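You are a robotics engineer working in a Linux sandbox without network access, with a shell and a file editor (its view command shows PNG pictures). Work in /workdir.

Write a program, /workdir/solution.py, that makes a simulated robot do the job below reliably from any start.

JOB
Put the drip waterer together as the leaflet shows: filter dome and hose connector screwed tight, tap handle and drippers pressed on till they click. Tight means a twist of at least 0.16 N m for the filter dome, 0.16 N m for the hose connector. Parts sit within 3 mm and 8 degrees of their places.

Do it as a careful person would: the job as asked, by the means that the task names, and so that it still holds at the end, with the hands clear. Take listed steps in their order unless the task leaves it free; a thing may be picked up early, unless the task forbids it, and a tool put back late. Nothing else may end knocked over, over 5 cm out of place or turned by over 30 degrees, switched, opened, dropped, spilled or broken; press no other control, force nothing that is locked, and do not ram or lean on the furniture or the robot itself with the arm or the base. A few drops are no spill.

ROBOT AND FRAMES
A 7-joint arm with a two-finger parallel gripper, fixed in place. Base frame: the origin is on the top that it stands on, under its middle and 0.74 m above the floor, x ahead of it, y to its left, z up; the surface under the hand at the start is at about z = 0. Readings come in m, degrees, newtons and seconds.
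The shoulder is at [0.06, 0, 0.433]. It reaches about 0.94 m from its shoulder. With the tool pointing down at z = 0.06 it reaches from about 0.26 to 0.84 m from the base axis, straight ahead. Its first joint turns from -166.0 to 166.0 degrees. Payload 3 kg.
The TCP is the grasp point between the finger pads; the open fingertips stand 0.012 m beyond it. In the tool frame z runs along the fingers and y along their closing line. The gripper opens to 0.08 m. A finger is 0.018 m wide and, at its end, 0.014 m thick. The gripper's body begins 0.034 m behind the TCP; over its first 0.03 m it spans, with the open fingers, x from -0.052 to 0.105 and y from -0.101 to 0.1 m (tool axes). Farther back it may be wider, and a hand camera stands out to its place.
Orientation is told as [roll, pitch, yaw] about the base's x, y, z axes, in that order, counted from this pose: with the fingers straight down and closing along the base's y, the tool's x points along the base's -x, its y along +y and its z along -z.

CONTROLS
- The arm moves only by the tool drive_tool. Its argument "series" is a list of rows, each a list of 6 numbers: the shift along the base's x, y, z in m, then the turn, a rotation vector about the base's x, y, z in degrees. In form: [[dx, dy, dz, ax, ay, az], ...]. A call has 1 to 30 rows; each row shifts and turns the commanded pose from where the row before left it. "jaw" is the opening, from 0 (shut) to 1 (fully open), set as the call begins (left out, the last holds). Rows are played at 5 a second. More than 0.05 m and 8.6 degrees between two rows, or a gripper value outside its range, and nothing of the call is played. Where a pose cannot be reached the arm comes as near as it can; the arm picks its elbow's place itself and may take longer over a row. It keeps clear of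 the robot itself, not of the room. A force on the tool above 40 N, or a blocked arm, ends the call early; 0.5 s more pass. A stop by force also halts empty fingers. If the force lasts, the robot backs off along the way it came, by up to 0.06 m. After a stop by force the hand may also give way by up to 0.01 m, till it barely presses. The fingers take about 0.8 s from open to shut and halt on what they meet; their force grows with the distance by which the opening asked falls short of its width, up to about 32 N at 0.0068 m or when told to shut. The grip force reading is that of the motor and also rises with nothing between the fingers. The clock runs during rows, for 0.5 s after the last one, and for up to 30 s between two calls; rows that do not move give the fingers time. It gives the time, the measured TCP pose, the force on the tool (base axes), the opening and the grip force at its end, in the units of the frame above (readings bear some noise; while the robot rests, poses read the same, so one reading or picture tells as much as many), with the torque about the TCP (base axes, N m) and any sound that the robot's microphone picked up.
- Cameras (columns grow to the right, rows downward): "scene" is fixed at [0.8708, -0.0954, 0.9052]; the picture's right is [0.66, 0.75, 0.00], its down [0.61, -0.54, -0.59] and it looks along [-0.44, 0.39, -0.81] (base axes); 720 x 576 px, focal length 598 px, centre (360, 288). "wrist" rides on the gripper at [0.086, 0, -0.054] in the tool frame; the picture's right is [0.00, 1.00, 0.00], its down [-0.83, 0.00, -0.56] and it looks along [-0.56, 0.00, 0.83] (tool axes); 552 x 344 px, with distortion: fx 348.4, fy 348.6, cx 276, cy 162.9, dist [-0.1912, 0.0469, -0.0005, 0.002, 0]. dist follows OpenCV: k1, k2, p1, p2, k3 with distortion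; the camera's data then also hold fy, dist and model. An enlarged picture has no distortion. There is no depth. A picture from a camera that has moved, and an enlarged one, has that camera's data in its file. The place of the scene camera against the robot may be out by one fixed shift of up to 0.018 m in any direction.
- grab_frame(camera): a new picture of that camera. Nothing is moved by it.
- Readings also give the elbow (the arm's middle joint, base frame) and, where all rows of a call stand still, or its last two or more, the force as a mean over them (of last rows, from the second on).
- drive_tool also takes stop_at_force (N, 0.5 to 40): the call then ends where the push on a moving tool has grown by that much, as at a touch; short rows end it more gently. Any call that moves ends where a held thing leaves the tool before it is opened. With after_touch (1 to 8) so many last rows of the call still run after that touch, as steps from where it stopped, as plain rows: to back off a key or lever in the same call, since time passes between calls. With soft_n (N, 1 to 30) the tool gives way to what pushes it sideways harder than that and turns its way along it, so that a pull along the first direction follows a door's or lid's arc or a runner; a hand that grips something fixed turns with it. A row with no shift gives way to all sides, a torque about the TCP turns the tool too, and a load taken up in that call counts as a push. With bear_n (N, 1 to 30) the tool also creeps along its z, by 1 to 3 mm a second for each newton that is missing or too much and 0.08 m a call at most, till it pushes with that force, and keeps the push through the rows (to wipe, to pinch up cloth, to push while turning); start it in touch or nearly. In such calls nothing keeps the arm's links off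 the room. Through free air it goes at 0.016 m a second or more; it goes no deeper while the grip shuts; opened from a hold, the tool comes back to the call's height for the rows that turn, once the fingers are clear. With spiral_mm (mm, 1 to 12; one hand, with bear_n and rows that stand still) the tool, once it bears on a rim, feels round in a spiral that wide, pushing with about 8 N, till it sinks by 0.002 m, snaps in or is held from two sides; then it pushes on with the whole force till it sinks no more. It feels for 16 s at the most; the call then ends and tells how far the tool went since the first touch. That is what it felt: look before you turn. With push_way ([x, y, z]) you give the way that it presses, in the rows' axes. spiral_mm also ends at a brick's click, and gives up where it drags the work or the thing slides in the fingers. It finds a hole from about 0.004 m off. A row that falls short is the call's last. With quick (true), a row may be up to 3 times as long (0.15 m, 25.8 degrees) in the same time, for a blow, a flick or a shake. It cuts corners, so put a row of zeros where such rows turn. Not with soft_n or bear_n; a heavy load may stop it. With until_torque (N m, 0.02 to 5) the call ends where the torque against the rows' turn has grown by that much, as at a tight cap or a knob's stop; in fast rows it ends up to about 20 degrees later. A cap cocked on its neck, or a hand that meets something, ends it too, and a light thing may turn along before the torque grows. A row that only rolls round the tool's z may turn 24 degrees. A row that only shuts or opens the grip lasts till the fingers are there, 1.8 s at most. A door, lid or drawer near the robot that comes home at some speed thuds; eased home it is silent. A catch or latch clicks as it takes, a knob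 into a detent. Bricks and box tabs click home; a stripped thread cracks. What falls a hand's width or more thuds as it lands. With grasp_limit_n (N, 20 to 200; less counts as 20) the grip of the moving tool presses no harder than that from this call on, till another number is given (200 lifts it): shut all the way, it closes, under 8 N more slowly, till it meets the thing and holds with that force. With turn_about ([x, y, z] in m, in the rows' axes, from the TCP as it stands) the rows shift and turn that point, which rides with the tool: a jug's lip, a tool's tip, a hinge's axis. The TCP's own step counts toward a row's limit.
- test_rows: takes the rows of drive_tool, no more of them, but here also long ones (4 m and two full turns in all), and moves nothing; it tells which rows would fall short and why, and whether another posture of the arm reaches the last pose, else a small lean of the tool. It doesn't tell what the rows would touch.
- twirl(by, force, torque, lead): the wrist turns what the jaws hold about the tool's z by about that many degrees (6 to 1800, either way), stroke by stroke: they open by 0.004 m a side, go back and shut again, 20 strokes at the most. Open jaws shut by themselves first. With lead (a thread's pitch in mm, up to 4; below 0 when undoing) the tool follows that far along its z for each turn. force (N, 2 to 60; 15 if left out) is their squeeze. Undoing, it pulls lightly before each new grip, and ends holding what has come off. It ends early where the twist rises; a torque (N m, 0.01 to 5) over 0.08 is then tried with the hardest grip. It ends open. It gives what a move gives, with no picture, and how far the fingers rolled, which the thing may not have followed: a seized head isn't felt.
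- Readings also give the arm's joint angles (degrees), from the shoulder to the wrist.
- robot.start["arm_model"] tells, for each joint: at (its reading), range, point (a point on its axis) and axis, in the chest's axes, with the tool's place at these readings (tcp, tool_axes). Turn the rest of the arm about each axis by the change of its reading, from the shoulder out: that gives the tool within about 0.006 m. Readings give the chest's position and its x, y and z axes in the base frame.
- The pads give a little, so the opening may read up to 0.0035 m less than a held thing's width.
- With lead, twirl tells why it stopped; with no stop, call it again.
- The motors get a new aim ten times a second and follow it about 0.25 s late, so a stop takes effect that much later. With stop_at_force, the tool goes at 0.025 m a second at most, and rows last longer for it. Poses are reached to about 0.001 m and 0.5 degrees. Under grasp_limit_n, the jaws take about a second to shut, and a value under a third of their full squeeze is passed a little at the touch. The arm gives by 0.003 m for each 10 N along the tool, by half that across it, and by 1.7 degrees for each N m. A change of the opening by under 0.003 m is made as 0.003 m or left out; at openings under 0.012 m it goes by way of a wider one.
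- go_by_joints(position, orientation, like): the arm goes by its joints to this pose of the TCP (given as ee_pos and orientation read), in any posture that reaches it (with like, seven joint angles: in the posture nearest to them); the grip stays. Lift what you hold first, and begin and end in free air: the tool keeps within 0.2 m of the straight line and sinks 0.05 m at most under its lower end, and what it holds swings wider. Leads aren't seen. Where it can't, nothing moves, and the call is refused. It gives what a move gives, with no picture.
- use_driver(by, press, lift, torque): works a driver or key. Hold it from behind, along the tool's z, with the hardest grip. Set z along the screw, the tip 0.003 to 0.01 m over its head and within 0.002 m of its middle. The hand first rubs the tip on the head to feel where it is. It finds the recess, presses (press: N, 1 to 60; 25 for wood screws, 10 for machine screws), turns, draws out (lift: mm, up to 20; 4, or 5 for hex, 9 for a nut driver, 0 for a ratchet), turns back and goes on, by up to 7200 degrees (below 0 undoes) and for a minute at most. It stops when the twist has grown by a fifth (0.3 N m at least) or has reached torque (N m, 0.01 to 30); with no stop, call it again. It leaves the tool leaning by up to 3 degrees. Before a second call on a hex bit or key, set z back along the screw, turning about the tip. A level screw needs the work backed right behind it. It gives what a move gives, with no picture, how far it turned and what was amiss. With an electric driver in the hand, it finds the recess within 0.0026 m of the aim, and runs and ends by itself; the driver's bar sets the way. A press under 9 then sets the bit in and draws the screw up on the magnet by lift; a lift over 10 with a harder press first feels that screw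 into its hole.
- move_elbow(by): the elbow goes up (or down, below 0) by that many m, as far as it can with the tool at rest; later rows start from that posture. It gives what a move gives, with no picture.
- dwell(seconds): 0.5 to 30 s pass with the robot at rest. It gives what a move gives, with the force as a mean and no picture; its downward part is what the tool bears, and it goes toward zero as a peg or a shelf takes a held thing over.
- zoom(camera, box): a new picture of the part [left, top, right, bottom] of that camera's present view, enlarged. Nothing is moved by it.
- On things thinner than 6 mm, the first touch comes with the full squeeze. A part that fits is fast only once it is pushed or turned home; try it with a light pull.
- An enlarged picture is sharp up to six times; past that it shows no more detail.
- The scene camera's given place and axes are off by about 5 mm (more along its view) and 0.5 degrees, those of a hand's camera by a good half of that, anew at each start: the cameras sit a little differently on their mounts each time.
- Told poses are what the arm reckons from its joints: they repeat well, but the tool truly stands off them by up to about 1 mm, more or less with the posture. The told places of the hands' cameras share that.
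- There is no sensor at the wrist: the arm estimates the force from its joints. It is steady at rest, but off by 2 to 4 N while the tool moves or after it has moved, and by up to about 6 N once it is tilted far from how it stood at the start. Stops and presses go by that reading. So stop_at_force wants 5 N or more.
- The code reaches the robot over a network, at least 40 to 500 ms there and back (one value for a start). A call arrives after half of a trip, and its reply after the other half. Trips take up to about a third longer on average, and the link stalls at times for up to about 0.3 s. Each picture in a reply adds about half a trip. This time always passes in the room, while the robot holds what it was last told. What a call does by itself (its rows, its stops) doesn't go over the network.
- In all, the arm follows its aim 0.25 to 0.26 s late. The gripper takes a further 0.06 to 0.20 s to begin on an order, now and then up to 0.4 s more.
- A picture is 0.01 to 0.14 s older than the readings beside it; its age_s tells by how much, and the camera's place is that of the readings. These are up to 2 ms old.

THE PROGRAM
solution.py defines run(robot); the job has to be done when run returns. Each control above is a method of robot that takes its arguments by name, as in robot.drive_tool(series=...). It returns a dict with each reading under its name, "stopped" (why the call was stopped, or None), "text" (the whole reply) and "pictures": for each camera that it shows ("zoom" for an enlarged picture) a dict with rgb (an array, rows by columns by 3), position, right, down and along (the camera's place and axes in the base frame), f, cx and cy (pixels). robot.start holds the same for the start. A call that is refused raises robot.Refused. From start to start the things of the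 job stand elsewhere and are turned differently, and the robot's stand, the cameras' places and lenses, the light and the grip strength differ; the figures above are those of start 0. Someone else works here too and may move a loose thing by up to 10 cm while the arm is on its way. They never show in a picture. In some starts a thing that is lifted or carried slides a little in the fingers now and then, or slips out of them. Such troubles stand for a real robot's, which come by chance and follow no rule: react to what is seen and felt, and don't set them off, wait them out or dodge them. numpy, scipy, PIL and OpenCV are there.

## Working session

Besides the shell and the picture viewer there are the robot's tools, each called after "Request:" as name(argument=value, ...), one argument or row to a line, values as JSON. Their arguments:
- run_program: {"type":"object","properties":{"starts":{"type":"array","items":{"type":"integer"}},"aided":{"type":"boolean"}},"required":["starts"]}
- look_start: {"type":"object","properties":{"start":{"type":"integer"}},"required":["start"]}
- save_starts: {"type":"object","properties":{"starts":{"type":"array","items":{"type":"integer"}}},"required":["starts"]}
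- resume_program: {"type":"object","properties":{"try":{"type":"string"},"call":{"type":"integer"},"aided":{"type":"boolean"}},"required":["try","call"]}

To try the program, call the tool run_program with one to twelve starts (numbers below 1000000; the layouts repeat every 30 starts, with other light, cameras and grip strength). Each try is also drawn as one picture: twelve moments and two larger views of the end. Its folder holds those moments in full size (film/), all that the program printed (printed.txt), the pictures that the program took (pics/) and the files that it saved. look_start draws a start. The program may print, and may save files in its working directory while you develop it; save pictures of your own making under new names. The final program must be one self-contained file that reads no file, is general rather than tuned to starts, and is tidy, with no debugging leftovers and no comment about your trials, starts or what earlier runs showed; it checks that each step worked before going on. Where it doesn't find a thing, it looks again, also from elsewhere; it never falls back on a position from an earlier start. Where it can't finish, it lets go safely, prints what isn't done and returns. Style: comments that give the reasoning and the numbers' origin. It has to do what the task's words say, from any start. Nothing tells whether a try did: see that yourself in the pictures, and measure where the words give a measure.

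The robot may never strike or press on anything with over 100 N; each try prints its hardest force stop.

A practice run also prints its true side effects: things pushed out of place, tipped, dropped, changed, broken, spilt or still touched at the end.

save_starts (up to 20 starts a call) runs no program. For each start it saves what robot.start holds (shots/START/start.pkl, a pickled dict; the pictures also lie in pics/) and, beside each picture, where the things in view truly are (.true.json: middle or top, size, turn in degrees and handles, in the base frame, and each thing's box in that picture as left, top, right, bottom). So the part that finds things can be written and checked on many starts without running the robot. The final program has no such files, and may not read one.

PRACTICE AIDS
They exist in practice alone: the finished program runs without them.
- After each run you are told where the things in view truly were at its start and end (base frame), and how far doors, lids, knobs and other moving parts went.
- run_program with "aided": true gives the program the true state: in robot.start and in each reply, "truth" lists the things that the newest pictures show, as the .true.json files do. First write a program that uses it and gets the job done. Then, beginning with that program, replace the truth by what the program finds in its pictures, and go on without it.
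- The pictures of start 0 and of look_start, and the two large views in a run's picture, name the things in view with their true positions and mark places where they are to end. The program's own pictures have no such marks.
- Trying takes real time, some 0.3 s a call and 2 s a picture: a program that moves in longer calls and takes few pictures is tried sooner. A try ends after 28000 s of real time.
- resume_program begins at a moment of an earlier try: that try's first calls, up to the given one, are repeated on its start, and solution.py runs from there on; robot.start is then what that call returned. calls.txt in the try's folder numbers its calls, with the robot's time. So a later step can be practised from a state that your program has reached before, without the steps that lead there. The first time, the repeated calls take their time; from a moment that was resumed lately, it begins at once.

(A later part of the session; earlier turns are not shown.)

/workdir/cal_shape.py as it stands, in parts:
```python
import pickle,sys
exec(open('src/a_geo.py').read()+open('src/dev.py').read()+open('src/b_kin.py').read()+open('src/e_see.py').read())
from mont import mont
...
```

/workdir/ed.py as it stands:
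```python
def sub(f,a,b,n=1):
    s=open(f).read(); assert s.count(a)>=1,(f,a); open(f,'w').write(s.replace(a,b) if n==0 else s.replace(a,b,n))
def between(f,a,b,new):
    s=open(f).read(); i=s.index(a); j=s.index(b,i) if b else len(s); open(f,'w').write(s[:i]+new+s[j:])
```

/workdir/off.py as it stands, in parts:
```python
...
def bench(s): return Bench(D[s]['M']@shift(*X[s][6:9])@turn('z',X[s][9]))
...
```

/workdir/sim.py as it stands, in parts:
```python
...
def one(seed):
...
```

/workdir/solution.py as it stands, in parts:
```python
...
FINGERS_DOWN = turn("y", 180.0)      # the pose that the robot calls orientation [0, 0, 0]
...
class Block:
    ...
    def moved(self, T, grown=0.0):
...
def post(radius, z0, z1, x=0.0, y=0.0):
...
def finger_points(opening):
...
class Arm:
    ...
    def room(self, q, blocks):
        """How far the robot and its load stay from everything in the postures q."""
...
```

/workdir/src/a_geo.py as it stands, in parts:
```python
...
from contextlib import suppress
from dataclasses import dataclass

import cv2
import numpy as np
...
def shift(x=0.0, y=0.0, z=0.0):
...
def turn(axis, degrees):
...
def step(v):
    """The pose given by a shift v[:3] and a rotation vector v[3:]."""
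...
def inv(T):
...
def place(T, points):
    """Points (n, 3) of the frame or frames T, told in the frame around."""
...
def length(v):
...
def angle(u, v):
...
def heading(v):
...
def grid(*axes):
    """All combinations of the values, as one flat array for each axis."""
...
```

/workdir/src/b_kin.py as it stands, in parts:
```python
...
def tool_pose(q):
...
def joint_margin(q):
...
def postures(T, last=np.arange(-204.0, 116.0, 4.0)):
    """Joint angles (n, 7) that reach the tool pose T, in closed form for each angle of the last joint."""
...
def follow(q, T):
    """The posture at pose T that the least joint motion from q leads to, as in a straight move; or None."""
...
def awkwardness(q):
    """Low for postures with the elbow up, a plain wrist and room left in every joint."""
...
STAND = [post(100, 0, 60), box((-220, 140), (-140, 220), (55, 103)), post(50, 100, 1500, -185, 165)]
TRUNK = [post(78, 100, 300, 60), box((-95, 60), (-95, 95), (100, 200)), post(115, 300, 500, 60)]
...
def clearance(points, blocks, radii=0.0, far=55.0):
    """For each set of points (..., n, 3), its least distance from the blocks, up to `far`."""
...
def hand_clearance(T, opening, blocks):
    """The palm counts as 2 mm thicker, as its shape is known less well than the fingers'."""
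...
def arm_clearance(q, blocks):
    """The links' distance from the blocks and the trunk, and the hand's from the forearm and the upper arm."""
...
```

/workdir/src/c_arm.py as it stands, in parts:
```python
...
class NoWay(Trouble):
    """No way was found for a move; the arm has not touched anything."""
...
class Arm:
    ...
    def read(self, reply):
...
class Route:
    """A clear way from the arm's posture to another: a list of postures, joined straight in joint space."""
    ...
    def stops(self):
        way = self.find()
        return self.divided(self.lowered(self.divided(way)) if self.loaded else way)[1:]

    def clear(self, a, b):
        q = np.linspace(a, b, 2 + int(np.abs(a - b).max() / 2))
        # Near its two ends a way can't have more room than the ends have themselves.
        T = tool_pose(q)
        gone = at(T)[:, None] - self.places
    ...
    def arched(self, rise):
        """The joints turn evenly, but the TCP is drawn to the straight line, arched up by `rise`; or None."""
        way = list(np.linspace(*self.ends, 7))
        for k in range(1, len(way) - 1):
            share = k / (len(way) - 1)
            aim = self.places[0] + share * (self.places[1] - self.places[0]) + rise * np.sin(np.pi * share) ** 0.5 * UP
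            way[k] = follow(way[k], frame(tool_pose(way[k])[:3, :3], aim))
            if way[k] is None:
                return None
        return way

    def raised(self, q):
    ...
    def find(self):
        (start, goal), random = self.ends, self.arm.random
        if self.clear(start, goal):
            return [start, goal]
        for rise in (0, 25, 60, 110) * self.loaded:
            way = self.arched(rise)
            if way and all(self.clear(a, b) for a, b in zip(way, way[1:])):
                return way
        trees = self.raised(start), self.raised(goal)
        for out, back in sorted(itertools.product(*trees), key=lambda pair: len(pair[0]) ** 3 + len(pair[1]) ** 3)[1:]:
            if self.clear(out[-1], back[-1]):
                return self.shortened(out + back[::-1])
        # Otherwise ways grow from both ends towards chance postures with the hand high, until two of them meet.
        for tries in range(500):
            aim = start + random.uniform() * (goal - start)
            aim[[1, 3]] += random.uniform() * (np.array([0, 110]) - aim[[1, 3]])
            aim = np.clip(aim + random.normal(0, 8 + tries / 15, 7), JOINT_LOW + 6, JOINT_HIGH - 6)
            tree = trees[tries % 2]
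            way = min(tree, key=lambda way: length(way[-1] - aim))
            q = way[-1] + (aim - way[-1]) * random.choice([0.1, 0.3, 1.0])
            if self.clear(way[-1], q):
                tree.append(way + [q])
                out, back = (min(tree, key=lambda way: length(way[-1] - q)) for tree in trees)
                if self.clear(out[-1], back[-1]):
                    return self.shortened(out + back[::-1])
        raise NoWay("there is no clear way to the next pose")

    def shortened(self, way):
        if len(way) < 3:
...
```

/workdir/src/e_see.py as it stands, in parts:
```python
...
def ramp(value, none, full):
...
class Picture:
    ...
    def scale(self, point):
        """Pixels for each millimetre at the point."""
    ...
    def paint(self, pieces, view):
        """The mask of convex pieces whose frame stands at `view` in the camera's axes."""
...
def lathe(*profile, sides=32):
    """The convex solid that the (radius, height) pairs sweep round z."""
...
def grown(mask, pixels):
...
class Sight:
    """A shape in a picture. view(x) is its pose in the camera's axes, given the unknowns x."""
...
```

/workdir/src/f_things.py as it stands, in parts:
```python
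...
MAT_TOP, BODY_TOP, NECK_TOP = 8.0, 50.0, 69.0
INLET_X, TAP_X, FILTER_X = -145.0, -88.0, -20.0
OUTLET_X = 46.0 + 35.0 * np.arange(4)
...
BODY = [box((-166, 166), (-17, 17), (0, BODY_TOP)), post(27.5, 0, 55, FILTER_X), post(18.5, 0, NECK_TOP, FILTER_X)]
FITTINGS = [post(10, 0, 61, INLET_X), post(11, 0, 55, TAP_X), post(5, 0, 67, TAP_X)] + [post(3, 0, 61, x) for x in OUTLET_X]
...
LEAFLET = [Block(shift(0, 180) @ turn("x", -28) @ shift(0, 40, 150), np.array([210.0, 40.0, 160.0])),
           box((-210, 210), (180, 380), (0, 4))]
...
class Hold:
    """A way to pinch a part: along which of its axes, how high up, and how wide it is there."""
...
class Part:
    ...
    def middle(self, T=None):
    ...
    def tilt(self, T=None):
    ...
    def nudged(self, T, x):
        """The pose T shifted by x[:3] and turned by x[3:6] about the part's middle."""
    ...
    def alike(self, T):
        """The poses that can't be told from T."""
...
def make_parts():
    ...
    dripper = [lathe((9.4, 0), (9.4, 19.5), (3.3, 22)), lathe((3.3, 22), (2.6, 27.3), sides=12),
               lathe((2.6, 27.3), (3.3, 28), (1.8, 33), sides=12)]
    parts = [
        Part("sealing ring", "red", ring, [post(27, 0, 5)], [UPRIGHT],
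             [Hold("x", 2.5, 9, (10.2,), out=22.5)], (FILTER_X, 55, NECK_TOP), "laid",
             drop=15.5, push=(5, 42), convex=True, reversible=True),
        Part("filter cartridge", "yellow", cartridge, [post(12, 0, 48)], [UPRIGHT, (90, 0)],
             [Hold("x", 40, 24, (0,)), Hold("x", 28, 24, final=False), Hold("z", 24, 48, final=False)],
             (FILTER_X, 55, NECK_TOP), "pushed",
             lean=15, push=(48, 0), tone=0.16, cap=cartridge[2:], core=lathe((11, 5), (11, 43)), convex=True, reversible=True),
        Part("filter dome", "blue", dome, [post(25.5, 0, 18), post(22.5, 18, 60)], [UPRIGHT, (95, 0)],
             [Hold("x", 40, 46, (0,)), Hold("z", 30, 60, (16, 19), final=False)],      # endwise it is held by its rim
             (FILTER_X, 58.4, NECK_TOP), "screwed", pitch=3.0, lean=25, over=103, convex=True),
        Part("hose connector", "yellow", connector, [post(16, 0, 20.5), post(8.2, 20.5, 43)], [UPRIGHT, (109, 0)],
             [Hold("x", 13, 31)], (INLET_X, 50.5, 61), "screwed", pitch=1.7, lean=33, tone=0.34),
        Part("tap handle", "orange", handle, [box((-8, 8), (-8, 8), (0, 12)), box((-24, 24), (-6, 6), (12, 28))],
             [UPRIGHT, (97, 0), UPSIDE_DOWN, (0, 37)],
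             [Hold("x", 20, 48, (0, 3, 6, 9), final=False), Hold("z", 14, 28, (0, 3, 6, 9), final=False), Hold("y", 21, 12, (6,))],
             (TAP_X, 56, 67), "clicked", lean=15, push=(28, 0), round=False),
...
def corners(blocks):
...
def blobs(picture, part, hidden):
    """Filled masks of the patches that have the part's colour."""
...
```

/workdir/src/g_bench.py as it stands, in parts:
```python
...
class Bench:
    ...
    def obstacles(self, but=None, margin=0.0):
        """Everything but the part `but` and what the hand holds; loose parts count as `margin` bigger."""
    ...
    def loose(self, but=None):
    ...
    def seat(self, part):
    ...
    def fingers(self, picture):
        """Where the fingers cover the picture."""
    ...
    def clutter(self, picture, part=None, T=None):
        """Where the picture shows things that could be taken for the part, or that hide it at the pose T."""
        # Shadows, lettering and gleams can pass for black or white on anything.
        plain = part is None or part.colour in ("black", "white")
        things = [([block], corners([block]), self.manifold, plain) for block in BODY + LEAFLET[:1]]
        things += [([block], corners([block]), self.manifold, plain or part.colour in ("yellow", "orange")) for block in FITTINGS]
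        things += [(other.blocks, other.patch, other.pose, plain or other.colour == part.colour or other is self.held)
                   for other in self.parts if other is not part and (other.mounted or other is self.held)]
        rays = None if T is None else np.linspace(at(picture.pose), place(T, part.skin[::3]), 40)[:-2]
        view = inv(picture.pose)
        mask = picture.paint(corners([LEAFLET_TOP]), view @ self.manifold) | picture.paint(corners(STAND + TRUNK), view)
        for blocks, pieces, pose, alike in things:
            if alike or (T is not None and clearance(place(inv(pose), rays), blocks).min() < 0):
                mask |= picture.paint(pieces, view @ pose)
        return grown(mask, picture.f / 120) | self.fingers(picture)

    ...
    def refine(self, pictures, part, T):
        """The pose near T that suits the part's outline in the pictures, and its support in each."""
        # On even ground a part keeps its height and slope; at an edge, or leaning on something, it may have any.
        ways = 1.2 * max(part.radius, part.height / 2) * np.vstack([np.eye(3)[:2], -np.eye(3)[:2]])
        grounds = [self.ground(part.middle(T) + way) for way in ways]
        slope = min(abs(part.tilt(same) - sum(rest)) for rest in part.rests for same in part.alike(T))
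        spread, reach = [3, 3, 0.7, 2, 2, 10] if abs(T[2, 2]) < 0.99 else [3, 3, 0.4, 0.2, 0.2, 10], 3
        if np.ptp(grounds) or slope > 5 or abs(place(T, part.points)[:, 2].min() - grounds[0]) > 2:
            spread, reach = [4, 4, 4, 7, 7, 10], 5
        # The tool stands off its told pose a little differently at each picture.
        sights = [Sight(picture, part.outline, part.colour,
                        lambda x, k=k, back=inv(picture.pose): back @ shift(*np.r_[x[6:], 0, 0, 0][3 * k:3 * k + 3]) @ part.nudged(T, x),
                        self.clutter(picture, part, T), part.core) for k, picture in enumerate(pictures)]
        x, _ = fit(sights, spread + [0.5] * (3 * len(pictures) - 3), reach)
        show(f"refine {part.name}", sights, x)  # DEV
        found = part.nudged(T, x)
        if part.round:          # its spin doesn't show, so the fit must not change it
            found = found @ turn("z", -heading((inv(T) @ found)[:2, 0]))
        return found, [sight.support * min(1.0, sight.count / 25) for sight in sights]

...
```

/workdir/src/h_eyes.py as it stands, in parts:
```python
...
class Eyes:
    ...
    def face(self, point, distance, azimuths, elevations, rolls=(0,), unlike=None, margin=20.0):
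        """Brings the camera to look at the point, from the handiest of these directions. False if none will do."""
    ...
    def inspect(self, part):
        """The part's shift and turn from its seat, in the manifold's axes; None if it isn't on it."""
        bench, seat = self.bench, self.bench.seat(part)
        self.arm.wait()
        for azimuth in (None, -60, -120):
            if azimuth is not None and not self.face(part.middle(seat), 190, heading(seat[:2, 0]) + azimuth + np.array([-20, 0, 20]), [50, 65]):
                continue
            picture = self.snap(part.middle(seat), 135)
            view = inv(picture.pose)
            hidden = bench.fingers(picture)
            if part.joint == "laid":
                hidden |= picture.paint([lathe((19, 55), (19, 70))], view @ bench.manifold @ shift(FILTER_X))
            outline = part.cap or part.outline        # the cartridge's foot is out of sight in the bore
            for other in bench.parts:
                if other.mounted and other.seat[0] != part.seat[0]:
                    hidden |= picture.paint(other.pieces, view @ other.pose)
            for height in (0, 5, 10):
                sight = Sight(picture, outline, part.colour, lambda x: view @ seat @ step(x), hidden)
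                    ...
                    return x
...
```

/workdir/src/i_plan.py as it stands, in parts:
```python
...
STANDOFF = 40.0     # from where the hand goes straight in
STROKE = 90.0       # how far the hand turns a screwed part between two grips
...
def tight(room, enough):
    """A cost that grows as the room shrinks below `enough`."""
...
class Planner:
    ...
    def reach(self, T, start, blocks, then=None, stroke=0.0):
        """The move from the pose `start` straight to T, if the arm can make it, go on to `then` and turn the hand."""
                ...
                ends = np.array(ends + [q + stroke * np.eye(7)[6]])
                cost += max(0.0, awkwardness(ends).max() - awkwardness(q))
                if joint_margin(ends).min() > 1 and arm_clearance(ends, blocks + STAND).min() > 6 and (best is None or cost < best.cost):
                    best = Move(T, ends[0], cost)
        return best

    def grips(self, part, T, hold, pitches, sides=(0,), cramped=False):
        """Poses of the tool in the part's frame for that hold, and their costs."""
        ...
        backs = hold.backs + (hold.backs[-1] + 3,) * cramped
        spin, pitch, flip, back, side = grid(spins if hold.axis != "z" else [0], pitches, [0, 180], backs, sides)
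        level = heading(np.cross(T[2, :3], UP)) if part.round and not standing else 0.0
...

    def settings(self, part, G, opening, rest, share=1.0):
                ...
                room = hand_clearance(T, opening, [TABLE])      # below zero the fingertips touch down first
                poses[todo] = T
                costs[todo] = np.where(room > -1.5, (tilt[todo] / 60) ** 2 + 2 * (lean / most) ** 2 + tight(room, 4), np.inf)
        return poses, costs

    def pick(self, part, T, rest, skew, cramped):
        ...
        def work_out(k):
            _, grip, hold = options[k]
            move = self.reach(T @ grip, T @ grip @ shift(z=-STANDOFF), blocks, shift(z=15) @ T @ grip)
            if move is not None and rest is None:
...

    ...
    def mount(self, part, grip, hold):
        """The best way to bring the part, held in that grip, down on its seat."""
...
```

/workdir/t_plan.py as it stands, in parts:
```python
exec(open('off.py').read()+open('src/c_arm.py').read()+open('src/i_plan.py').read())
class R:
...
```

```bash
cd /workdir && cp -r src src_1540 && python - <<'EOF'
exec(open('ed.py').read())
sub('src/i_plan.py','''                cost += max(0.0, awkwardness(ends).max() - awkwardness(q))
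                if joint_margin(ends).min() > 1 and arm_clearance(ends, blocks + STAND).min() > 6 and (best is None or cost < best.cost):
''','''                room = arm_clearance(ends, blocks + STAND).min()
                cost += max(0.0, awkwardness(ends).max() - awkwardness(q)) + 2 * tight(room, 30)
                if joint_margin(ends).min() > 1 and room > 6 and (best is None or cost < best.cost):
''')
sub('src/i_plan.py','blocks, shift(z=15) @ T @ grip)','blocks, shift(z=25) @ T @ grip)')
EOF
nproc; time OMP_NUM_THREADS=1 python sim.py 0 11
```

```text
2
0 ring:M0 cart:M0 dome:M0 conn:s32M0 hand:s57M0 red:s49M10 bla:s29M0 gre:r34s36M0 whi:r28s49M0 26s
1 ring:M0 cart:M0 dome:M0 conn:s49M0 hand:s28M9 red:s49M9 bla:s49M9 gre:r8s53M9 whi:s49M9 32s
2 ring:M0 cart:M0 dome:M0 conn:s32M0 hand:s57M0 red:s29M9 bla:s29M0 gre:s16M0 whi:s49M0 17s
3 ring:M0 cart:M0 dome:M0 conn:s54M0 hand:r0s49M9 red:r10s36M9 bla:s16M0 gre:s49M0 whi:s36M0 31s
4 ring:M0 cart:M0 dome:M0 conn:r0s37M0 hand:s28M0 red:r36s49M10 bla:s36M0 gre:s16M0 whi:r27s37M0 30s
5 ring:M0 cart:M0 dome:M0 conn:s25M0 hand:r4s28M9 red:s16M9 bla:s16M0 gre:s49M0 whi:s49M0 19s
6 ring:M0 cart:M0 dome:M0 conn:r0s37M0 hand:s28M0 red:s36M10 bla:r0s36M0 gre:r2s36M0 whi:s29M0 27s
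7 ring:M0 cart:M0 dome:M0 conn:s37M0 hand:s28M9 red:s36M9 bla:r6s49M10 gre:s16M9 whi:s49M9 24s
8 ring:M0 cart:M0 dome:M0 conn:s32M0 hand:r0s28M0 red:s29M9 bla:s16M0 gre:r10s37M0 whi:r14s29M0 28s
9 ring:M0 cart:M0 dome:M0 conn:s49M0 hand:s28M0 red:s29M9 bla:s16M0 gre:s16M0 whi:s29M0 18s
10 ring:M0 cart:M0 dome:M0 conn:s31 **there is no clear way to the next pose @[ -56. -148.] r186 t109** hand:s57M0 red:s36M10 bla:r0s49M0 gre:s36M0 whi:s29M0 25s
real	2m30.561s
user	4m33.768s
sys	0m3.056s
```

```bash
cd /workdir && cat > t21.py <<'EOF'
exec(open('ld.py').read())
f=Route.find
def find(self):
    try: return f(self)
    except NoWay:
        q=self.ends[0]; T=tool_pose(q); arm=self.arm
        print(q.round(),T.round(2),self.room)
        for d in [(0,0,5),(0,0,10),(0,0,20),-10*T[:3,2],-20*T[:3,2],-40*T[:3,2],-60*T[:3,2],(0,20,10),(0,-20,10),(0,-40,10)]:
            p=follow(q,shift(*d)@T)
            if p is None: print(d,'none'); continue
            TT=tool_pose(p)
            print(np.round(d),p.round(),'hand',hand_clearance(TT,arm.opening,self.blocks).round(1),hand_clearance(TT,arm.opening,STAND+TRUNK).round(1),'arm',arm_clearance(p,self.blocks+STAND).round(1),'load',clearance(place(TT,arm.load),self.blocks).round(1),clearance(place(TT,arm.load),STAND+TRUNK).round(1),self.clear(q,p))
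        P=postures(T); c=arm_clearance(P,self.blocks+STAND)
        for p,k in list(zip(P,c))[::3]:
            if k>0: print(p.round(),k.round(),awkwardness(p).round(1))
        raise
Route.find=find
print(one(10))
EOF
OMP_NUM_THREADS=1 python t21.py
```

```text
[   9.   31.   -7.  162.  -88.   25. -133.] [[  0.7   0.7  -0.2 237.3]
 [  0.6  -0.7  -0.5 -21.4]
 [ -0.5   0.2  -0.8  51.6]
 [  0.    0.    0.    1. ]] [ 7.7 23.7]
[0 0 5] [   9.   30.   -7.  163.  -87.   25. -134.] hand 11.1 13.6 arm 12.9 load 23.5 55.0 True
[ 0  0 10] [   9.   28.   -7.  164.  -85.   25. -135.] hand 11.1 14.0 arm 10.0 load 28.5 55.0 True
[ 0  0 20] [   8.   25.   -7.  165.  -83.   26. -138.] hand 12.2 14.3 arm 5.2 load 38.5 55.0 False
[2. 5. 9.] [   9.   29.   -6.  163.  -84.   25. -135.] hand 9.9 15.7 arm 12.1 load 27.0 55.0 True
[ 4. 10. 17.] [   9.   26.   -5.  165.  -81.   26. -138.] hand 9.8 18.2 arm 9.3 load 35.6 55.0 False
[ 8. 19. 34.] [   9.   21.   -3.  167.  -74.   27. -144.] hand 13.8 22.2 arm 6.7 load 52.7 55.0 False
[12. 29. 51.] [   9.   16.   -0.  169.  -66.   29. -150.] hand 16.2 31.7 arm 6.2 load 55.0 55.0 False
[ 0 20 10] [  10.   28.   -4.  164.  -81.   26. -136.] hand 4.7 14.0 arm 10.7 load 28.5 55.0 False
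[  0 -20  10] [   7.   28.  -10.  164.  -90.   24. -135.] hand 14.1 14.0 arm 11.4 load 28.5 55.0 False
[  0 -40  10] [   6.   29.  -13.  163.  -95.   24. -135.] hand 25.2 14.0 arm 14.7 load 28.5 55.0 False
[  47.   39.  -35.  165.  -67.    4. -144.] 1.0 0.9
[ 79.  50. -24. 163.  80.  13. 108.] 6.0 2.3
[-137.  -38.  147.  164.  -72.    6. -140.] 6.0 5.8
[-109.  -47.  160.  164.   74.    7.  112.] 1.0 11.1
[ -73.   59.   51.  164. -108.   79. -140.] 6.0 1.6
[  68.   61.  -49.  152. -109.  -23.  -92.] 37.0 2.5
[  63.   57.  -44.  149. -121.  -19.  -80.] 27.0 2.0
[  60.   56.  -41.  147. -133.  -17.  -68.] 17.0 2.0
[  57.   55.  -37.  144. -143.  -16.  -56.] 9.0 2.5
[  55.   54.  -33.  143. -154.  -15.  -44.] 7.0 4.0
[ 47.  51. -15. 142. 162. -15.   8.] 7.0 5.6
[ 45.  51. -11. 143. 151. -16.  20.] 10.0 3.3
[ 42.  50.  -7. 145. 141. -16.  32.] 19.0 1.9
[ 39.  49.  -3. 147. 130. -17.  44.] 32.0 1.6
[ 35.  48.   2. 150. 118. -20.  56.] 46.0 1.6
[ 25.  49.  11. 153. 105. -26.  68.] 49.0 2.6
[ 124.  -45. -137.  163. -102.   62. -136.] 11.0 4.8
[-114.  -59.  133.  151. -113.  -21.  -88.] 34.0 5.4
[-118.  -57.  137.  148. -125.  -18.  -76.] 23.0 5.4
[-121.  -55.  141.  146. -136.  -17.  -64.] 14.0 5.9
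[-124.  -54.  145.  144. -147.  -16.  -52.] 7.0 7.4
[-126.  -54.  148.  142. -157.  -15.  -40.] 7.0 9.9
10 ring:M0 cart:M0 dome:M0 conn:s31 **there is no clear way to the next pose @[ -56. -148.] r186 t109** hand:s57M0 red:s36M10 bla:r0s49M0 gre:s36M0 whi:s29M0 24s
```

```bash
cd /workdir && python - <<'EOF'
exec(open('ed.py').read())
sub('src/c_arm.py','''        way = self.find()
        return self.divided''','''        way = self.find()
        if way is None and self.loaded:     # a part has to be put somewhere, so half the room has to do
            self.wanted, self.room = self.wanted / 2, np.minimum(self.room, self.room / 2)
            way = self.find()
        if way is None:
            raise NoWay("there is no clear way to the next pose")
        return self.divided''')
sub('src/c_arm.py','''        raise NoWay("there is no clear way to the next pose")

    def shortened''','''        return None

    def shortened''')
EOF
grep -n "def stops" -A12 src/c_arm.py; time OMP_NUM_THREADS=1 python sim.py 10 11
```

```text
124:    def stops(self):
125-        way = self.find()
126-        if way is None and self.loaded:     # a part has to be put somewhere, so half the room has to do
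127-            self.wanted, self.room = self.wanted / 2, np.minimum(self.room, self.room / 2)
128-            way = self.find()
129-        if way is None:
130-            raise NoWay("there is no clear way to the next pose")
131-        return self.divided(self.lowered(self.divided(way)) if self.loaded else way)[1:]
132-
133-    def clear(self, a, b):
134-        q = np.linspace(a, b, 2 + int(np.abs(a - b).max() / 2))
135-        # Near its two ends a way can't have more room than the ends have themselves.
136-        T = tool_pose(q)
10 ring:M0 cart:M0 dome:M0 conn:s31M0 hand:s57M0 red:s36M10 bla:r0s49M0 gre:s36M0 whi:s29M0 30s
real	0m30.686s
user	0m29.920s
sys	0m0.487s
```

```bash
cd /workdir && python build.py final && awk 'length>122{print FILENAME":"FNR": "length": "$0}' src/?_*.py | grep -v "# DEV"
```

```text
1969 lines
src/e_see.py:21: 126:     "black": lambda a, b, v: ramp(v, 1.0, 0.65) * ramp(b + a / 2, 0.01, 0.06) * ramp(np.hypot(a - 0.04, b - 0.07), 0.16, 0.1),
src/e_see.py:22: 124:     "white": lambda a, b, v: ramp(v + 6 * np.minimum(a, 0.05), 1.15, 1.55) * ramp(np.hypot(a - 0.04, b - 0.02), 0.14, 0.08),
src/f_things.py:22: 124: FITTINGS = [post(10, 0, 61, INLET_X), post(11, 0, 55, TAP_X), post(5, 0, 67, TAP_X)] + [post(3, 0, 61, x) for x in OUTLET_X]
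src/f_things.py:128: 127:              lean=15, push=(48, 0), tone=0.16, cap=cartridge[2:], core=lathe((11, 5), (11, 43)), convex=True, reversible=True),
src/f_things.py:136: 131:              [Hold("x", 20, 48, (0, 3, 6, 9), final=False), Hold("z", 14, 28, (0, 3, 6, 9), final=False), Hold("y", 21, 12, (6,))],
src/g_bench.py:65: 130:         things += [([block], corners([block]), self.manifold, plain or part.colour in ("yellow", "orange")) for block in FITTINGS]
src/g_bench.py:137: 137:                         lambda x, k=k, back=inv(picture.pose): back @ shift(*np.r_[x[6:], 0, 0, 0][3 * k:3 * k + 3]) @ part.nudged(T, x),
src/g_bench.py:153: 123:             if all(length(part.middle(T) - part.middle(other)) > 6 or angle(same[:3, axes].T, other[:3, axes].T).max() > 40
src/g_bench.py:168: 123:                 near = grown(picture.paint([part.points], inv(picture.pose) @ part.pose), 8 * picture.scale(part.middle()))
src/g_bench.py:169: 138:                 patches.append(max(blobs(picture, part, self.clutter(picture, part)), key=lambda blob: (blob & near).sum(), default=None))
src/h_eyes.py:48: 124:         camera = shift(*point) @ turn("z", azimuth) @ turn("y", -90 - elevation) @ turn("z", roll - 90) @ shift(z=-distance)
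src/h_eyes.py:194: 129:             sight = Sight(picture, part.outline, part.colour, lambda x: back @ step(x) @ held, bench.fingers(picture), part.core)
src/h_eyes.py:224: 144:             if azimuth is not None and not self.face(part.middle(seat), 190, heading(seat[:2, 0]) + azimuth + np.array([-20, 0, 20]), [50, 65]):
src/i_plan.py:62: 124:         spins = [0] if not part.round else np.arange(0, 360 if hold.out else 180, 15) if standing else [0, -12, 12, -24, 24]
src/i_plan.py:94: 125:                 costs[todo] = np.where(room > -1.5, (tilt[todo] / 60) ** 2 + 2 * (lean / most) ** 2 + tight(room, 4), np.inf)
src/i_plan.py:123: 129:             options += [(cost + tight(room, 5), grip, hold) for cost, room, grip in zip(costs, rooms, G) if room > 0.4 - cramped]
src/i_plan.py:149: 144:         rooms = np.min([hand_clearance(seat @ turn("z", swing) @ inv(seat) @ T, hold.width + 7, blocks + STAND + TRUNK) for swing in swings], 0)
src/i_plan.py:153: 150:         mounted = [block.moved(other.pose) for other in self.bench.parts if other.mounted and other.seat[0] != part.seat[0] for block in other.blocks]
src/i_plan.py:155: 124:         lengthwise = (T[:, :3, 0] @ seat[:3, 0]) ** 4         # then the part hides the fittings that tell where the seat is
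src/j_job.py:68: 132:         if supports[-1] < max(0.2, 0.4 - 0.15 * self.planner.whim) or hand_clearance(tool, move.opening, bench.loose(but=part)) < 0:
src/j_job.py:102: 124:         if min(hand_clearance(tool, self.hold.opening, bench.loose()), clearance(place(tool, arm.load), bench.loose())) < 2:
src/j_job.py:216: 130:             move = self.planner.reach(self.home, above, self.bench.obstacles(but=part), stroke=STROKE * (part.joint == "screwed"))
src/j_job.py:272: 132:         square = seat @ turn("z", heading((inv(seat) @ self.home)[:2, 0]) - 180) @ shift(z=self.home[2, 3] - axis[2]) @ FINGERS_DOWN
src/j_job.py:323: 137:         rooms = [-np.inf if q is None else min(12.0, arm.room(q, self.bench.obstacles())) for q in (follow(arm.joints, T) for T in ways)]
```

```bash
cd /workdir && time OMP_NUM_THREADS=1 python sim.py 11 41 -f
```

```text
real	7m5.290s
user	13m35.358s
sys	0m7.639s
```

```bash
cd /workdir && python - <<'EOF'
exec(open('ed.py').read())
sub('src/e_see.py','''    "black": lambda a, b, v: ramp(v, 1.0, 0.65) * ramp(b + a / 2, 0.01, 0.06) * ramp(np.hypot(a - 0.04, b - 0.07), 0.16, 0.1),
    "white": lambda a, b, v: ramp(v + 6 * np.minimum(a, 0.05), 1.15, 1.55) * ramp(np.hypot(a - 0.04, b - 0.02), 0.14, 0.08),
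''','''    "black": lambda a, b, v: (ramp(v, 1.0, 0.65) * ramp(b + a / 2, 0.01, 0.06)
                              * ramp(np.hypot(a - 0.04, b - 0.07), 0.16, 0.1)),
    "white": lambda a, b, v: (ramp(v + 6 * np.minimum(a, 0.05), 1.15, 1.55)
                              * ramp(np.hypot(a - 0.04, b - 0.02), 0.14, 0.08)),
''')
sub('src/f_things.py','''FITTINGS = [post(10, 0, 61, INLET_X), post(11, 0, 55, TAP_X), post(5, 0, 67, TAP_X)] + [post(3, 0, 61, x) for x in OUTLET_X]
''','''FITTINGS = [post(10, 0, 61, INLET_X), post(11, 0, 55, TAP_X), post(5, 0, 67, TAP_X),
            *(post(3, 0, 61, x) for x in OUTLET_X)]
''')
sub('src/f_things.py','''             (FILTER_X, 55, NECK_TOP), "pushed",
             lean=15, push=(48, 0), tone=0.16, cap=cartridge[2:], core=lathe((11, 5), (11, 43)), convex=True, reversible=True),
''','''             (FILTER_X, 55, NECK_TOP), "pushed", lean=15, push=(48, 0), tone=0.16,
             cap=cartridge[2:], core=lathe((11, 5), (11, 43)), convex=True, reversible=True),
''')
sub('src/f_things.py','''             [Hold("x", 20, 48, (0, 3, 6, 9), final=False), Hold("z", 14, 28, (0, 3, 6, 9), final=False), Hold("y", 21, 12, (6,))],
''','''             [Hold("x", 20, 48, (0, 3, 6, 9), final=False), Hold("z", 14, 28, (0, 3, 6, 9), final=False),
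              Hold("y", 21, 12, (6,))],
''')
sub('src/g_bench.py','''        things = [([block], corners([block]), self.manifold, plain) for block in BODY + LEAFLET[:1]]
        things += [([block], corners([block]), self.manifold, plain or part.colour in ("yellow", "orange")) for block in FITTINGS]
''','''        brassy = plain or part.colour in ("yellow", "orange")
        things = [([block], corners([block]), self.manifold, plain) for block in BODY + LEAFLET[:1]]
        things += [([block], corners([block]), self.manifold, brassy) for block in FITTINGS]
''')
sub('src/g_bench.py','''        # The tool stands off its told pose a little differently at each picture.
        sights = [Sight(picture, part.outline, part.colour,
                        lambda x, k=k, back=inv(picture.pose): back @ shift(*np.r_[x[6:], 0, 0, 0][3 * k:3 * k + 3]) @ part.nudged(T, x),
                        self.clutter(picture, part, T), part.core) for k, picture in enumerate(pictures)]
''','''
        def view(k, x):
            """The tool stands off its told pose a little differently at each picture; the last one counts."""
            return inv(pictures[k].pose) @ shift(*np.r_[x[6:], 0, 0, 0][3 * k:3 * k + 3]) @ part.nudged(T, x)

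        sights = [Sight(picture, part.outline, part.colour, partial(view, k), self.clutter(picture, part, T), part.core)
                  for k, picture in enumerate(pictures)]
''')
sub('src/a_geo.py','from dataclasses import dataclass\n','from dataclasses import dataclass\nfrom functools import partial\n')
sub('src/g_bench.py','''            if all(length(part.middle(T) - part.middle(other)) > 6 or angle(same[:3, axes].T, other[:3, axes].T).max() > 40
                   for other in tried for same in part.alike(T)):
''','''            if all(length(part.middle(T) - part.middle(other)) > 6
                   or angle(same[:3, axes].T, other[:3, axes].T).max() > 40
                   for other in tried for same in part.alike(T)):
''')
sub('src/g_bench.py','''                near = grown(picture.paint([part.points], inv(picture.pose) @ part.pose), 8 * picture.scale(part.middle()))
                patches.append(max(blobs(picture, part, self.clutter(picture, part)), key=lambda blob: (blob & near).sum(), default=None))
''','''                expected = picture.paint([part.points], inv(picture.pose) @ part.pose)
                near = grown(expected, 8 * picture.scale(part.middle()))
                found = blobs(picture, part, self.clutter(picture, part))
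                patches.append(max(found, key=lambda blob: (blob & near).sum(), default=None))
''')
sub('src/h_eyes.py','''        camera = shift(*point) @ turn("z", azimuth) @ turn("y", -90 - elevation) @ turn("z", roll - 90) @ shift(z=-distance)
''','''        camera = (shift(*point) @ turn("z", azimuth) @ turn("y", -90 - elevation) @ turn("z", roll - 90)
                  @ shift(z=-distance))
''')
sub('src/h_eyes.py','''            sight = Sight(picture, part.outline, part.colour, lambda x: back @ step(x) @ held, bench.fingers(picture), part.core)
''','''            sight = Sight(picture, part.outline, part.colour, lambda x: back @ step(x) @ held,
                          bench.fingers(picture), part.core)
''')
sub('src/h_eyes.py','''        for azimuth in (None, -60, -120):
            if azimuth is not None and not self.face(part.middle(seat), 190, heading(seat[:2, 0]) + azimuth + np.array([-20, 0, 20]), [50, 65]):
                continue
''','''        around = heading(seat[:2, 0]) + np.array([-20, 0, 20])
        for azimuth in (None, -60, -120):       # first from where the hand is
            if azimuth is not None and not self.face(part.middle(seat), 190, around + azimuth, [50, 65]):
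                continue
''')
sub('src/i_plan.py','''        spins = [0] if not part.round else np.arange(0, 360 if hold.out else 180, 15) if standing else [0, -12, 12, -24, 24]
''','''        spins = np.arange(0, 360 if hold.out else 180, 15) if standing else [0, -12, 12, -24, 24]
''')
sub('src/i_plan.py','''grid(spins if hold.axis != "z" else [0], pitches, [0, 180], backs, sides)''','''grid(spins if part.round and hold.axis != "z" else [0],
                                             pitches, [0, 180], backs, sides)''')
sub('src/i_plan.py','''                poses[todo] = T
                costs[todo] = np.where(room > -1.5, (tilt[todo] / 60) ** 2 + 2 * (lean / most) ** 2 + tight(room, 4), np.inf)
''','''                cost = (tilt[todo] / 60) ** 2 + 2 * (lean / most) ** 2 + tight(room, 4)
                poses[todo], costs[todo] = T, np.where(room > -1.5, cost, np.inf)
''')
sub('src/i_plan.py','''            options += [(cost + tight(room, 5), grip, hold) for cost, room, grip in zip(costs, rooms, G) if room > 0.4 - cramped]
''','''            options += [(cost + tight(room, 5), grip, hold) for cost, room, grip in zip(costs, rooms, G)
                        if room > 0.4 - cramped]
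''')
sub('src/i_plan.py','''        rooms = np.min([hand_clearance(seat @ turn("z", swing) @ inv(seat) @ T, hold.width + 7, blocks + STAND + TRUNK) for swing in swings], 0)
''','''        rooms = np.min([hand_clearance(seat @ turn("z", swing) @ inv(seat) @ T, hold.width + 7, blocks + STAND + TRUNK)
                        for swing in swings], 0)
''')
sub('src/i_plan.py','''        mounted = [block.moved(other.pose) for other in self.bench.parts if other.mounted and other.seat[0] != part.seat[0] for block in other.blocks]
''','''        mounted = [block.moved(other.pose) for other in self.bench.parts for block in other.blocks
                   if other.mounted and other.seat[0] != part.seat[0]]
''')
sub('src/i_plan.py','''        lengthwise = (T[:, :3, 0] @ seat[:3, 0]) ** 4         # then the part hides the fittings that tell where the seat is
''','''        # Seen along the manifold, the part hides the fittings that tell where the seat is.
        lengthwise = (T[:, :3, 0] @ seat[:3, 0]) ** 4
''')
sub('src/j_job.py','''        if supports[-1] < max(0.2, 0.4 - 0.15 * self.planner.whim) or hand_clearance(tool, move.opening, bench.loose(but=part)) < 0:
''','''        still_there = supports[-1] >= max(0.2, 0.4 - 0.15 * self.planner.whim)
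        if not still_there or hand_clearance(tool, move.opening, bench.loose(but=part)) < 0:
''')
sub('src/j_job.py','''        if min(hand_clearance(tool, self.hold.opening, bench.loose()), clearance(place(tool, arm.load), bench.loose())) < 2:
''','''        loose = bench.loose()
        if min(hand_clearance(tool, self.hold.opening, loose), clearance(place(tool, arm.load), loose)) < 2:
''')
sub('src/j_job.py','''            move = self.planner.reach(self.home, above, self.bench.obstacles(but=part), stroke=STROKE * (part.joint == "screwed"))
''','''            stroke = STROKE * (part.joint == "screwed")
            move = self.planner.reach(self.home, above, self.bench.obstacles(but=part), stroke=stroke)
''')
sub('src/j_job.py','''        square = seat @ turn("z", heading((inv(seat) @ self.home)[:2, 0]) - 180) @ shift(z=self.home[2, 3] - axis[2]) @ FINGERS_DOWN
''','''        spin = heading((inv(seat) @ self.home)[:2, 0]) - 180
        square = seat @ turn("z", spin) @ shift(z=self.home[2, 3] - axis[2]) @ FINGERS_DOWN
''')
sub('src/j_job.py','''        rooms = [-np.inf if q is None else min(12.0, arm.room(q, self.bench.obstacles())) for q in (follow(arm.joints, T) for T in ways)]
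''','''        rooms = [-np.inf if q is None else min(12.0, arm.room(q, self.bench.obstacles()))
                 for q in (follow(arm.joints, T) for T in ways)]
''')
EOF
python build.py final && awk 'length>120{print FILENAME":"FNR": "length": "$0}' solution.py; python -m pyflakes solution.py 2>&1 | head
```

```text
1994 lines
solution.py:892: 122:         closed = cv2.morphologyEx(mask, cv2.MORPH_CLOSE, cv2.getStructuringElement(cv2.MORPH_ELLIPSE, (2 * gap + 1,) * 2))
solution.py:1109: 122:         """The guess whose edges the pictures bear out best, refined, as (merit, pose); the pose is None if none holds."""
solution.py:1496: 121:             rooms, near = (np.min([hand_clearance(T @ G @ shift(z=-back), opening, things) for back in (0, STANDOFF)], 0)
solution.py:1549: 122:             if q is not None and arm_clearance(q, blocks) > 6 and hand_clearance(T, self.arm.opening, blocks + TRUNK) > 2:
solution.py:1721: 122:         lowest = np.vstack([place(part.pose, part.points), place(arm.pose, finger_points(self.hold.opening))])[:, 2].min()
solution.py:1808: 121:         move = next(filter(None, (self.planner.mount(part, grip, self.hold) for grip in grips[np.argsort(costs)])), None)
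python3.13: No module named pyflakes
```

```bash
cd /workdir && python - <<'EOF'
exec(open('ed.py').read())
sub('src/f_things.py','''        closed = cv2.morphologyEx(mask, cv2.MORPH_CLOSE, cv2.getStructuringElement(cv2.MORPH_ELLIPSE, (2 * gap + 1,) * 2))
''','''        disc = cv2.getStructuringElement(cv2.MORPH_ELLIPSE, (2 * gap + 1,) * 2)
        closed = cv2.morphologyEx(mask, cv2.MORPH_CLOSE, disc)
''')
sub('src/g_bench.py','''"""The guess whose edges the pictures bear out best, refined, as (merit, pose); the pose is None if none holds."""''','''"""The guess whose edges the pictures bear out best, refined, as (merit, pose); or (0, None)."""''')
sub('src/i_plan.py','''            rooms, near = (np.min([hand_clearance(T @ G @ shift(z=-back), opening, things) for back in (0, STANDOFF)], 0)
                           for things in (blocks, STAND + TRUNK))
''','''            way_in = np.array([T @ G @ shift(z=-back) for back in (0, STANDOFF)])
            rooms, near = (hand_clearance(way_in, opening, things).min(0) for things in (blocks, STAND + TRUNK))
''')
sub('src/i_plan.py','''            if q is not None and arm_clearance(q, blocks) > 6 and hand_clearance(T, self.arm.opening, blocks + TRUNK) > 2:
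''','''            hand_fits = hand_clearance(T, self.arm.opening, blocks + TRUNK) > 2
            if hand_fits and q is not None and arm_clearance(q, blocks) > 6:
''')
sub('src/j_job.py','''        lowest = np.vstack([place(part.pose, part.points), place(arm.pose, finger_points(self.hold.opening))])[:, 2].min()
''','''        fingers = place(arm.pose, finger_points(self.hold.opening))
        lowest = min(place(part.pose, part.points)[:, 2].min(), fingers[:, 2].min())
''')
sub('src/j_job.py','''        move = next(filter(None, (self.planner.mount(part, grip, self.hold) for grip in grips[np.argsort(costs)])), None)
''','''        moves = (self.planner.mount(part, grip, self.hold) for grip in grips[np.argsort(costs)])
        move = next(filter(None, moves), None)
''')
EOF
python build.py final && awk 'length>120{print FILENAME":"FNR": "length": "$0}' solution.py; time OMP_NUM_THREADS=1 python sim.py 0 4; time OMP_NUM_THREADS=1 python mc.py 0 40; cat t_parts.py | head -30
```

```text
1998 lines
0 ring:M0 cart:M0 dome:M0 conn:s32M0 hand:s57M0 red:s49M10 bla:s29M0 gre:r34s36M0 whi:r28s49M0 28s
1 ring:M0 cart:M0 dome:M0 conn:s49M0 hand:s28M9 red:s49M9 bla:s49M9 gre:r8s53M9 whi:s49M9 33s
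2 ring:M0 cart:M0 dome:M0 conn:s32M0 hand:s57M0 red:s29M9 bla:s29M0 gre:s16M0 whi:s49M0 17s
3 ring:M0 cart:M0 dome:M0 conn:s54M0 hand:r0s49M9 red:r10s36M9 bla:s16M0 gre:s49M0 whi:s36M0 33s
40 of 40 hits 11
exec(open('off.py').read())
log0=log
for s in range(11):
    B=bench(s);t=time.time();o=[];log=lambda *a:None
    for k in('survey0','survey-270','survey270'): B.notice(pic(s,k))
    for part in B.parts:
        tr=D[s]['truth'].get(part.name);c=1000*np.array(tr['centre'])
        a='NONE' if part.pose is None else f"{part.sure:.2f} e{length((part.middle()-c)[:2]):.0f}"
        T=B.measure([pic(s,part.name)],part)
        b='NONE' if T is None else f"{length((part.middle(T)-c)[:2]):.1f} {(part.middle(T)-c)[2]:+.1f} {part.tilt(T)-tr['tilt']:+.0f}"
        o.append(a+' '+b)
    print(s,'|'.join(o),round(time.time()-t,1))
real	1m6.569s
user	1m49.418s
sys	0m1.783s

real	0m32.127s
user	0m53.286s
sys	0m7.362s
```

```bash
cd /workdir && python build.py
```

```text
2086 lines
```

Request:
run_program(
  starts=[160,135,158,164],
)

```text
start 160: the program ran to its end; ended at 1754 s after 1015 calls; force stops 0; side effects: none; picture: runs/034_start160/film.png
truly, at the start (base frame, m): sealing ring middle [0.255, 0.269, 0.021], turned -45.0 degrees; filter cartridge middle [0.18, 0.243, 0.032], turned -130.0 degrees; filter dome middle [0.15, 0.325, 0.038], turned 142.0 degrees; hose connector middle [0.19, -0.052, 0.013], turned 47.0 degrees; tap handle middle [0.31, -0.132, 0.008], turned 120.0 degrees; red dripper middle [0.675, -0.221, 0.018], turned 141.0 degrees; black dripper middle [0.629, -0.144, 0.018], turned -93.0 degrees; green dripper middle [0.647, -0.254, 0.018], turned -42.0 degrees; white dripper middle [0.678, -0.162, 0.018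], turned 163.0 degrees; drip manifold middle [0.389, 0.049, 0.039], turned -45.0 degrees; waterer leaflet middle [0.584, 0.244, 0.134], turned -45.0 degrees; watering board middle [0.392, 0.053, 0.009], turned -45.0 degrees
truly, at the end (base frame, m): sealing ring middle [0.374, 0.063, 0.056], turned -121.0 degrees; filter dome middle [0.374, 0.064, 0.088], turned 103.0 degrees; hose connector middle [0.286, 0.152, 0.072], turned 136.0 degrees; tap handle middle [0.326, 0.112, 0.07], turned -45.0 degrees; red dripper middle [0.421, 0.017, 0.067], turned -174.0 degrees; black dripper middle [0.446, -0.008, 0.067], turned -35.0 degrees; green dripper middle [0.47, -0.033, 0.067], turned -10.0 degrees; white dripper middle [0.495, -0.057, 0.067], turned -77.0 degrees; drip manifold middle [0.388, 0.049, 0.039], turned -45.0 degrees; watering board middle [0.393, 0.053, 0.009], turned -45.0 degrees; waterer leaflet middle [0.584, 0.244, 0.134], turned -45.0 degrees
the white dripper does not sit right; trying again
The drip waterer is put together.

start 135: the program ran to its end; ended at 1178 s after 758 calls; force stops 0; side effects: none; picture: runs/034_start135/film.png
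truly, at the start (base frame, m): sealing ring middle [0.37, 0.51, 0.021], turned -90.0 degrees; filter cartridge middle [0.335, 0.652, 0.032], turned 104.0 degrees; filter dome middle [0.302, 0.509, 0.038], turned -8.0 degrees; hose connector middle [0.21, 0.146, 0.021], turned -42.0 degrees; tap handle middle [0.158, 0.458, 0.016], turned -134.0 degrees; red dripper middle [0.242, -0.088, 0.018], turned -139.0 degrees; black dripper middle [0.371, -0.126, 0.018], turned -24.0 degrees; green dripper middle [0.319, -0.066, 0.018], turned -179.0 degrees; white dripper middle [0.436, -0.021, 0.018], turned -173.0 degrees; drip manifold middle [0.31, 0.26, 0.039], turned -90.0 degrees; watering board middle [0.315, 0.26, 0.009], turned -90.0 degrees; waterer leaflet middle [0.586, 0.26, 0.134], turned -90.0 degrees
truly, at the end (base frame, m): sealing ring middle [0.309, 0.28, 0.056], turned -120.0 degrees; filter dome middle [0.309, 0.28, 0.088], turned 44.0 degrees; hose connector middle [0.309, 0.405, 0.072], turned 16.0 degrees; tap handle middle [0.309, 0.348, 0.07], turned -90.0 degrees; red dripper middle [0.245, -0.09, 0.018], turned -41.0 degrees; black dripper middle [0.37, -0.129, 0.018], turned -122.0 degrees; green dripper middle [0.32, -0.07, 0.018], turned -80.0 degrees; white dripper middle [0.437, -0.024, 0.018], turned -74.0 degrees; drip manifold middle [0.309, 0.26, 0.039], turned -90.0 degrees; yellow t-shirt middle [0.182, -0.448, 0.002], its own corners (two of the hem, then the upper outer ends) [[-0.078, -0.63, 0.002], [-0.078, -0.266, 0.003], [0.309, -0.174, 0.003], [0.309, -0.723, 0.003]], the middle of its top edge [0.406, -0.448, 0.002], 100% lying open; watering board middle [0.315, 0.26, 0.009], turned -90.0 degrees
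truly, parts that move: right window sash turns from 0 (shut) to 80 (open) degrees: 0 at the start, 0 to 0 on the way, 0 at the end
go_by_joints was refused: it found no way there; nothing moved; trying again
go_by_joints was refused: it found no way there; nothing moved; trying again
go_by_joints was refused: it found no way there; nothing moved; trying again
go_by_joints was refused: it found no way there; nothing moved; trying again
go_by_joints was refused: it found no way there; nothing moved; trying again
go_by_joints was refused: it found no way there; nothing moved; trying again
go_by_joints was refused: it found no way there; nothing moved; trying again
go_by_joints was refused: it found no way there; nothing moved; trying again
go_by_joints was refused: it found no way there; nothing moved; trying again
go_by_joints was refused: it found no way there; nothing moved; trying again
go_by_joints was refused: it found no way there; nothing moved; trying again
go_by_joints was refused: it found no way there; nothing moved; trying again
go_by_joints was refused: it found no way there; nothing moved; trying again
go_by_joints was refused: it found no way there; nothing moved; trying again
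go_by_joints was refused: it found no way there; nothing moved; trying again
go_by_joints was refused: it found no way there; nothing moved; trying again
Stopped: the red dripper could not be fitted. Not fitted: red dripper, black dripper, green dripper, white dripper

start 158: the program ran to its end; ended at 1381 s after 923 calls; force stops 0; side effects: none; picture: runs/034_start158/film.png
truly, at the start (base frame, m): sealing ring middle [0.19, 0.37, 0.021], turned 0.0 degrees; filter cartridge middle [0.133, 0.275, 0.032], turned -28.0 degrees; filter dome middle [0.105, 0.412, 0.038], turned -31.0 degrees; hose connector middle [0.289, 0.164, 0.021], turned -80.0 degrees; tap handle middle [0.505, 0.143, 0.014], turned -83.0 degrees; red dripper middle [0.804, 0.249, 0.018], turned -89.0 degrees; black dripper middle [0.669, 0.399, 0.018], turned -94.0 degrees; green dripper middle [0.798, 0.301, 0.018], turned -31.0 degrees; white dripper middle [0.699, 0.453, 0.018], turned -120.0 degrees; drip manifold middle [0.44, 0.31, 0.039], turned 0.0 degrees; watering board middle [0.44, 0.315, 0.009], turned 0.0 degrees; waterer leaflet middle [0.44, 0.586, 0.134], turned 0.0 degrees
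truly, at the end (base frame, m): sealing ring middle [0.421, 0.311, 0.056], turned 76.0 degrees; filter dome middle [0.421, 0.311, 0.088], turned -114.0 degrees; hose connector middle [0.296, 0.311, 0.072], turned 118.0 degrees; tap handle middle [0.353, 0.311, 0.07], turned 180.0 degrees; red dripper middle [0.487, 0.311, 0.067], turned -70.0 degrees; black dripper middle [0.522, 0.311, 0.067], turned -163.0 degrees; green dripper middle [0.557, 0.311, 0.067], turned 2.0 degrees; white dripper middle [0.592, 0.311, 0.067], turned -56.0 degrees; drip manifold middle [0.441, 0.311, 0.039], turned 0.0 degrees; watering board middle [0.441, 0.315, 0.009], turned 0.0 degrees; waterer leaflet middle [0.44, 0.586, 0.134], turned 0.0 degrees
The drip waterer is put together.

start 164: the program ran to its end; ended at 1322 s after 929 calls; force stops 0; side effects: none; picture: runs/034_start164/film.png
truly, at the start (base frame, m): sealing ring middle [0.14, 0.37, 0.021], turned 0.0 degrees; filter cartridge middle [0.171, 0.45, 0.032], turned 113.0 degrees; filter dome middle [0.028, 0.379, 0.038], turned -74.0 degrees; hose connector middle [0.489, 0.213, 0.021], turned -95.0 degrees; tap handle middle [0.661, 0.208, 0.016], turned -81.0 degrees; red dripper middle [0.565, 0.461, 0.018], turned -105.0 degrees; black dripper middle [0.767, 0.376, 0.018], turned 38.0 degrees; green dripper middle [0.694, 0.316, 0.018], turned -143.0 degrees; white dripper middle [0.728, 0.419, 0.018], turned 16.0 degrees; drip manifold middle [0.39, 0.31, 0.039], turned 0.0 degrees; watering board middle [0.39, 0.315, 0.009], turned 0.0 degrees
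truly, at the end (base frame, m): sealing ring middle [0.371, 0.31, 0.056], turned 75.0 degrees; filter dome middle [0.372, 0.31, 0.088], turned -155.0 degrees; hose connector middle [0.247, 0.31, 0.072], turned -101.0 degrees; tap handle middle [0.304, 0.31, 0.07], turned -180.0 degrees; red dripper middle [0.438, 0.31, 0.067], turned -108.0 degrees; black dripper middle [0.473, 0.31, 0.067], turned 58.0 degrees; green dripper middle [0.508, 0.31, 0.067], turned -172.0 degrees; white dripper middle [0.543, 0.31, 0.067], turned -3.0 degrees; drip manifold middle [0.392, 0.31, 0.039], turned 0.0 degrees; watering board middle [0.391, 0.315, 0.009], turned 0.0 degrees; waterer leaflet middle [0.39, 0.585, 0.134], turned 0.0 degrees
the arm was stopped on its way: the held thing left the tool; the commanded pose is now the measured one; trying again
The drip waterer is put together.
```

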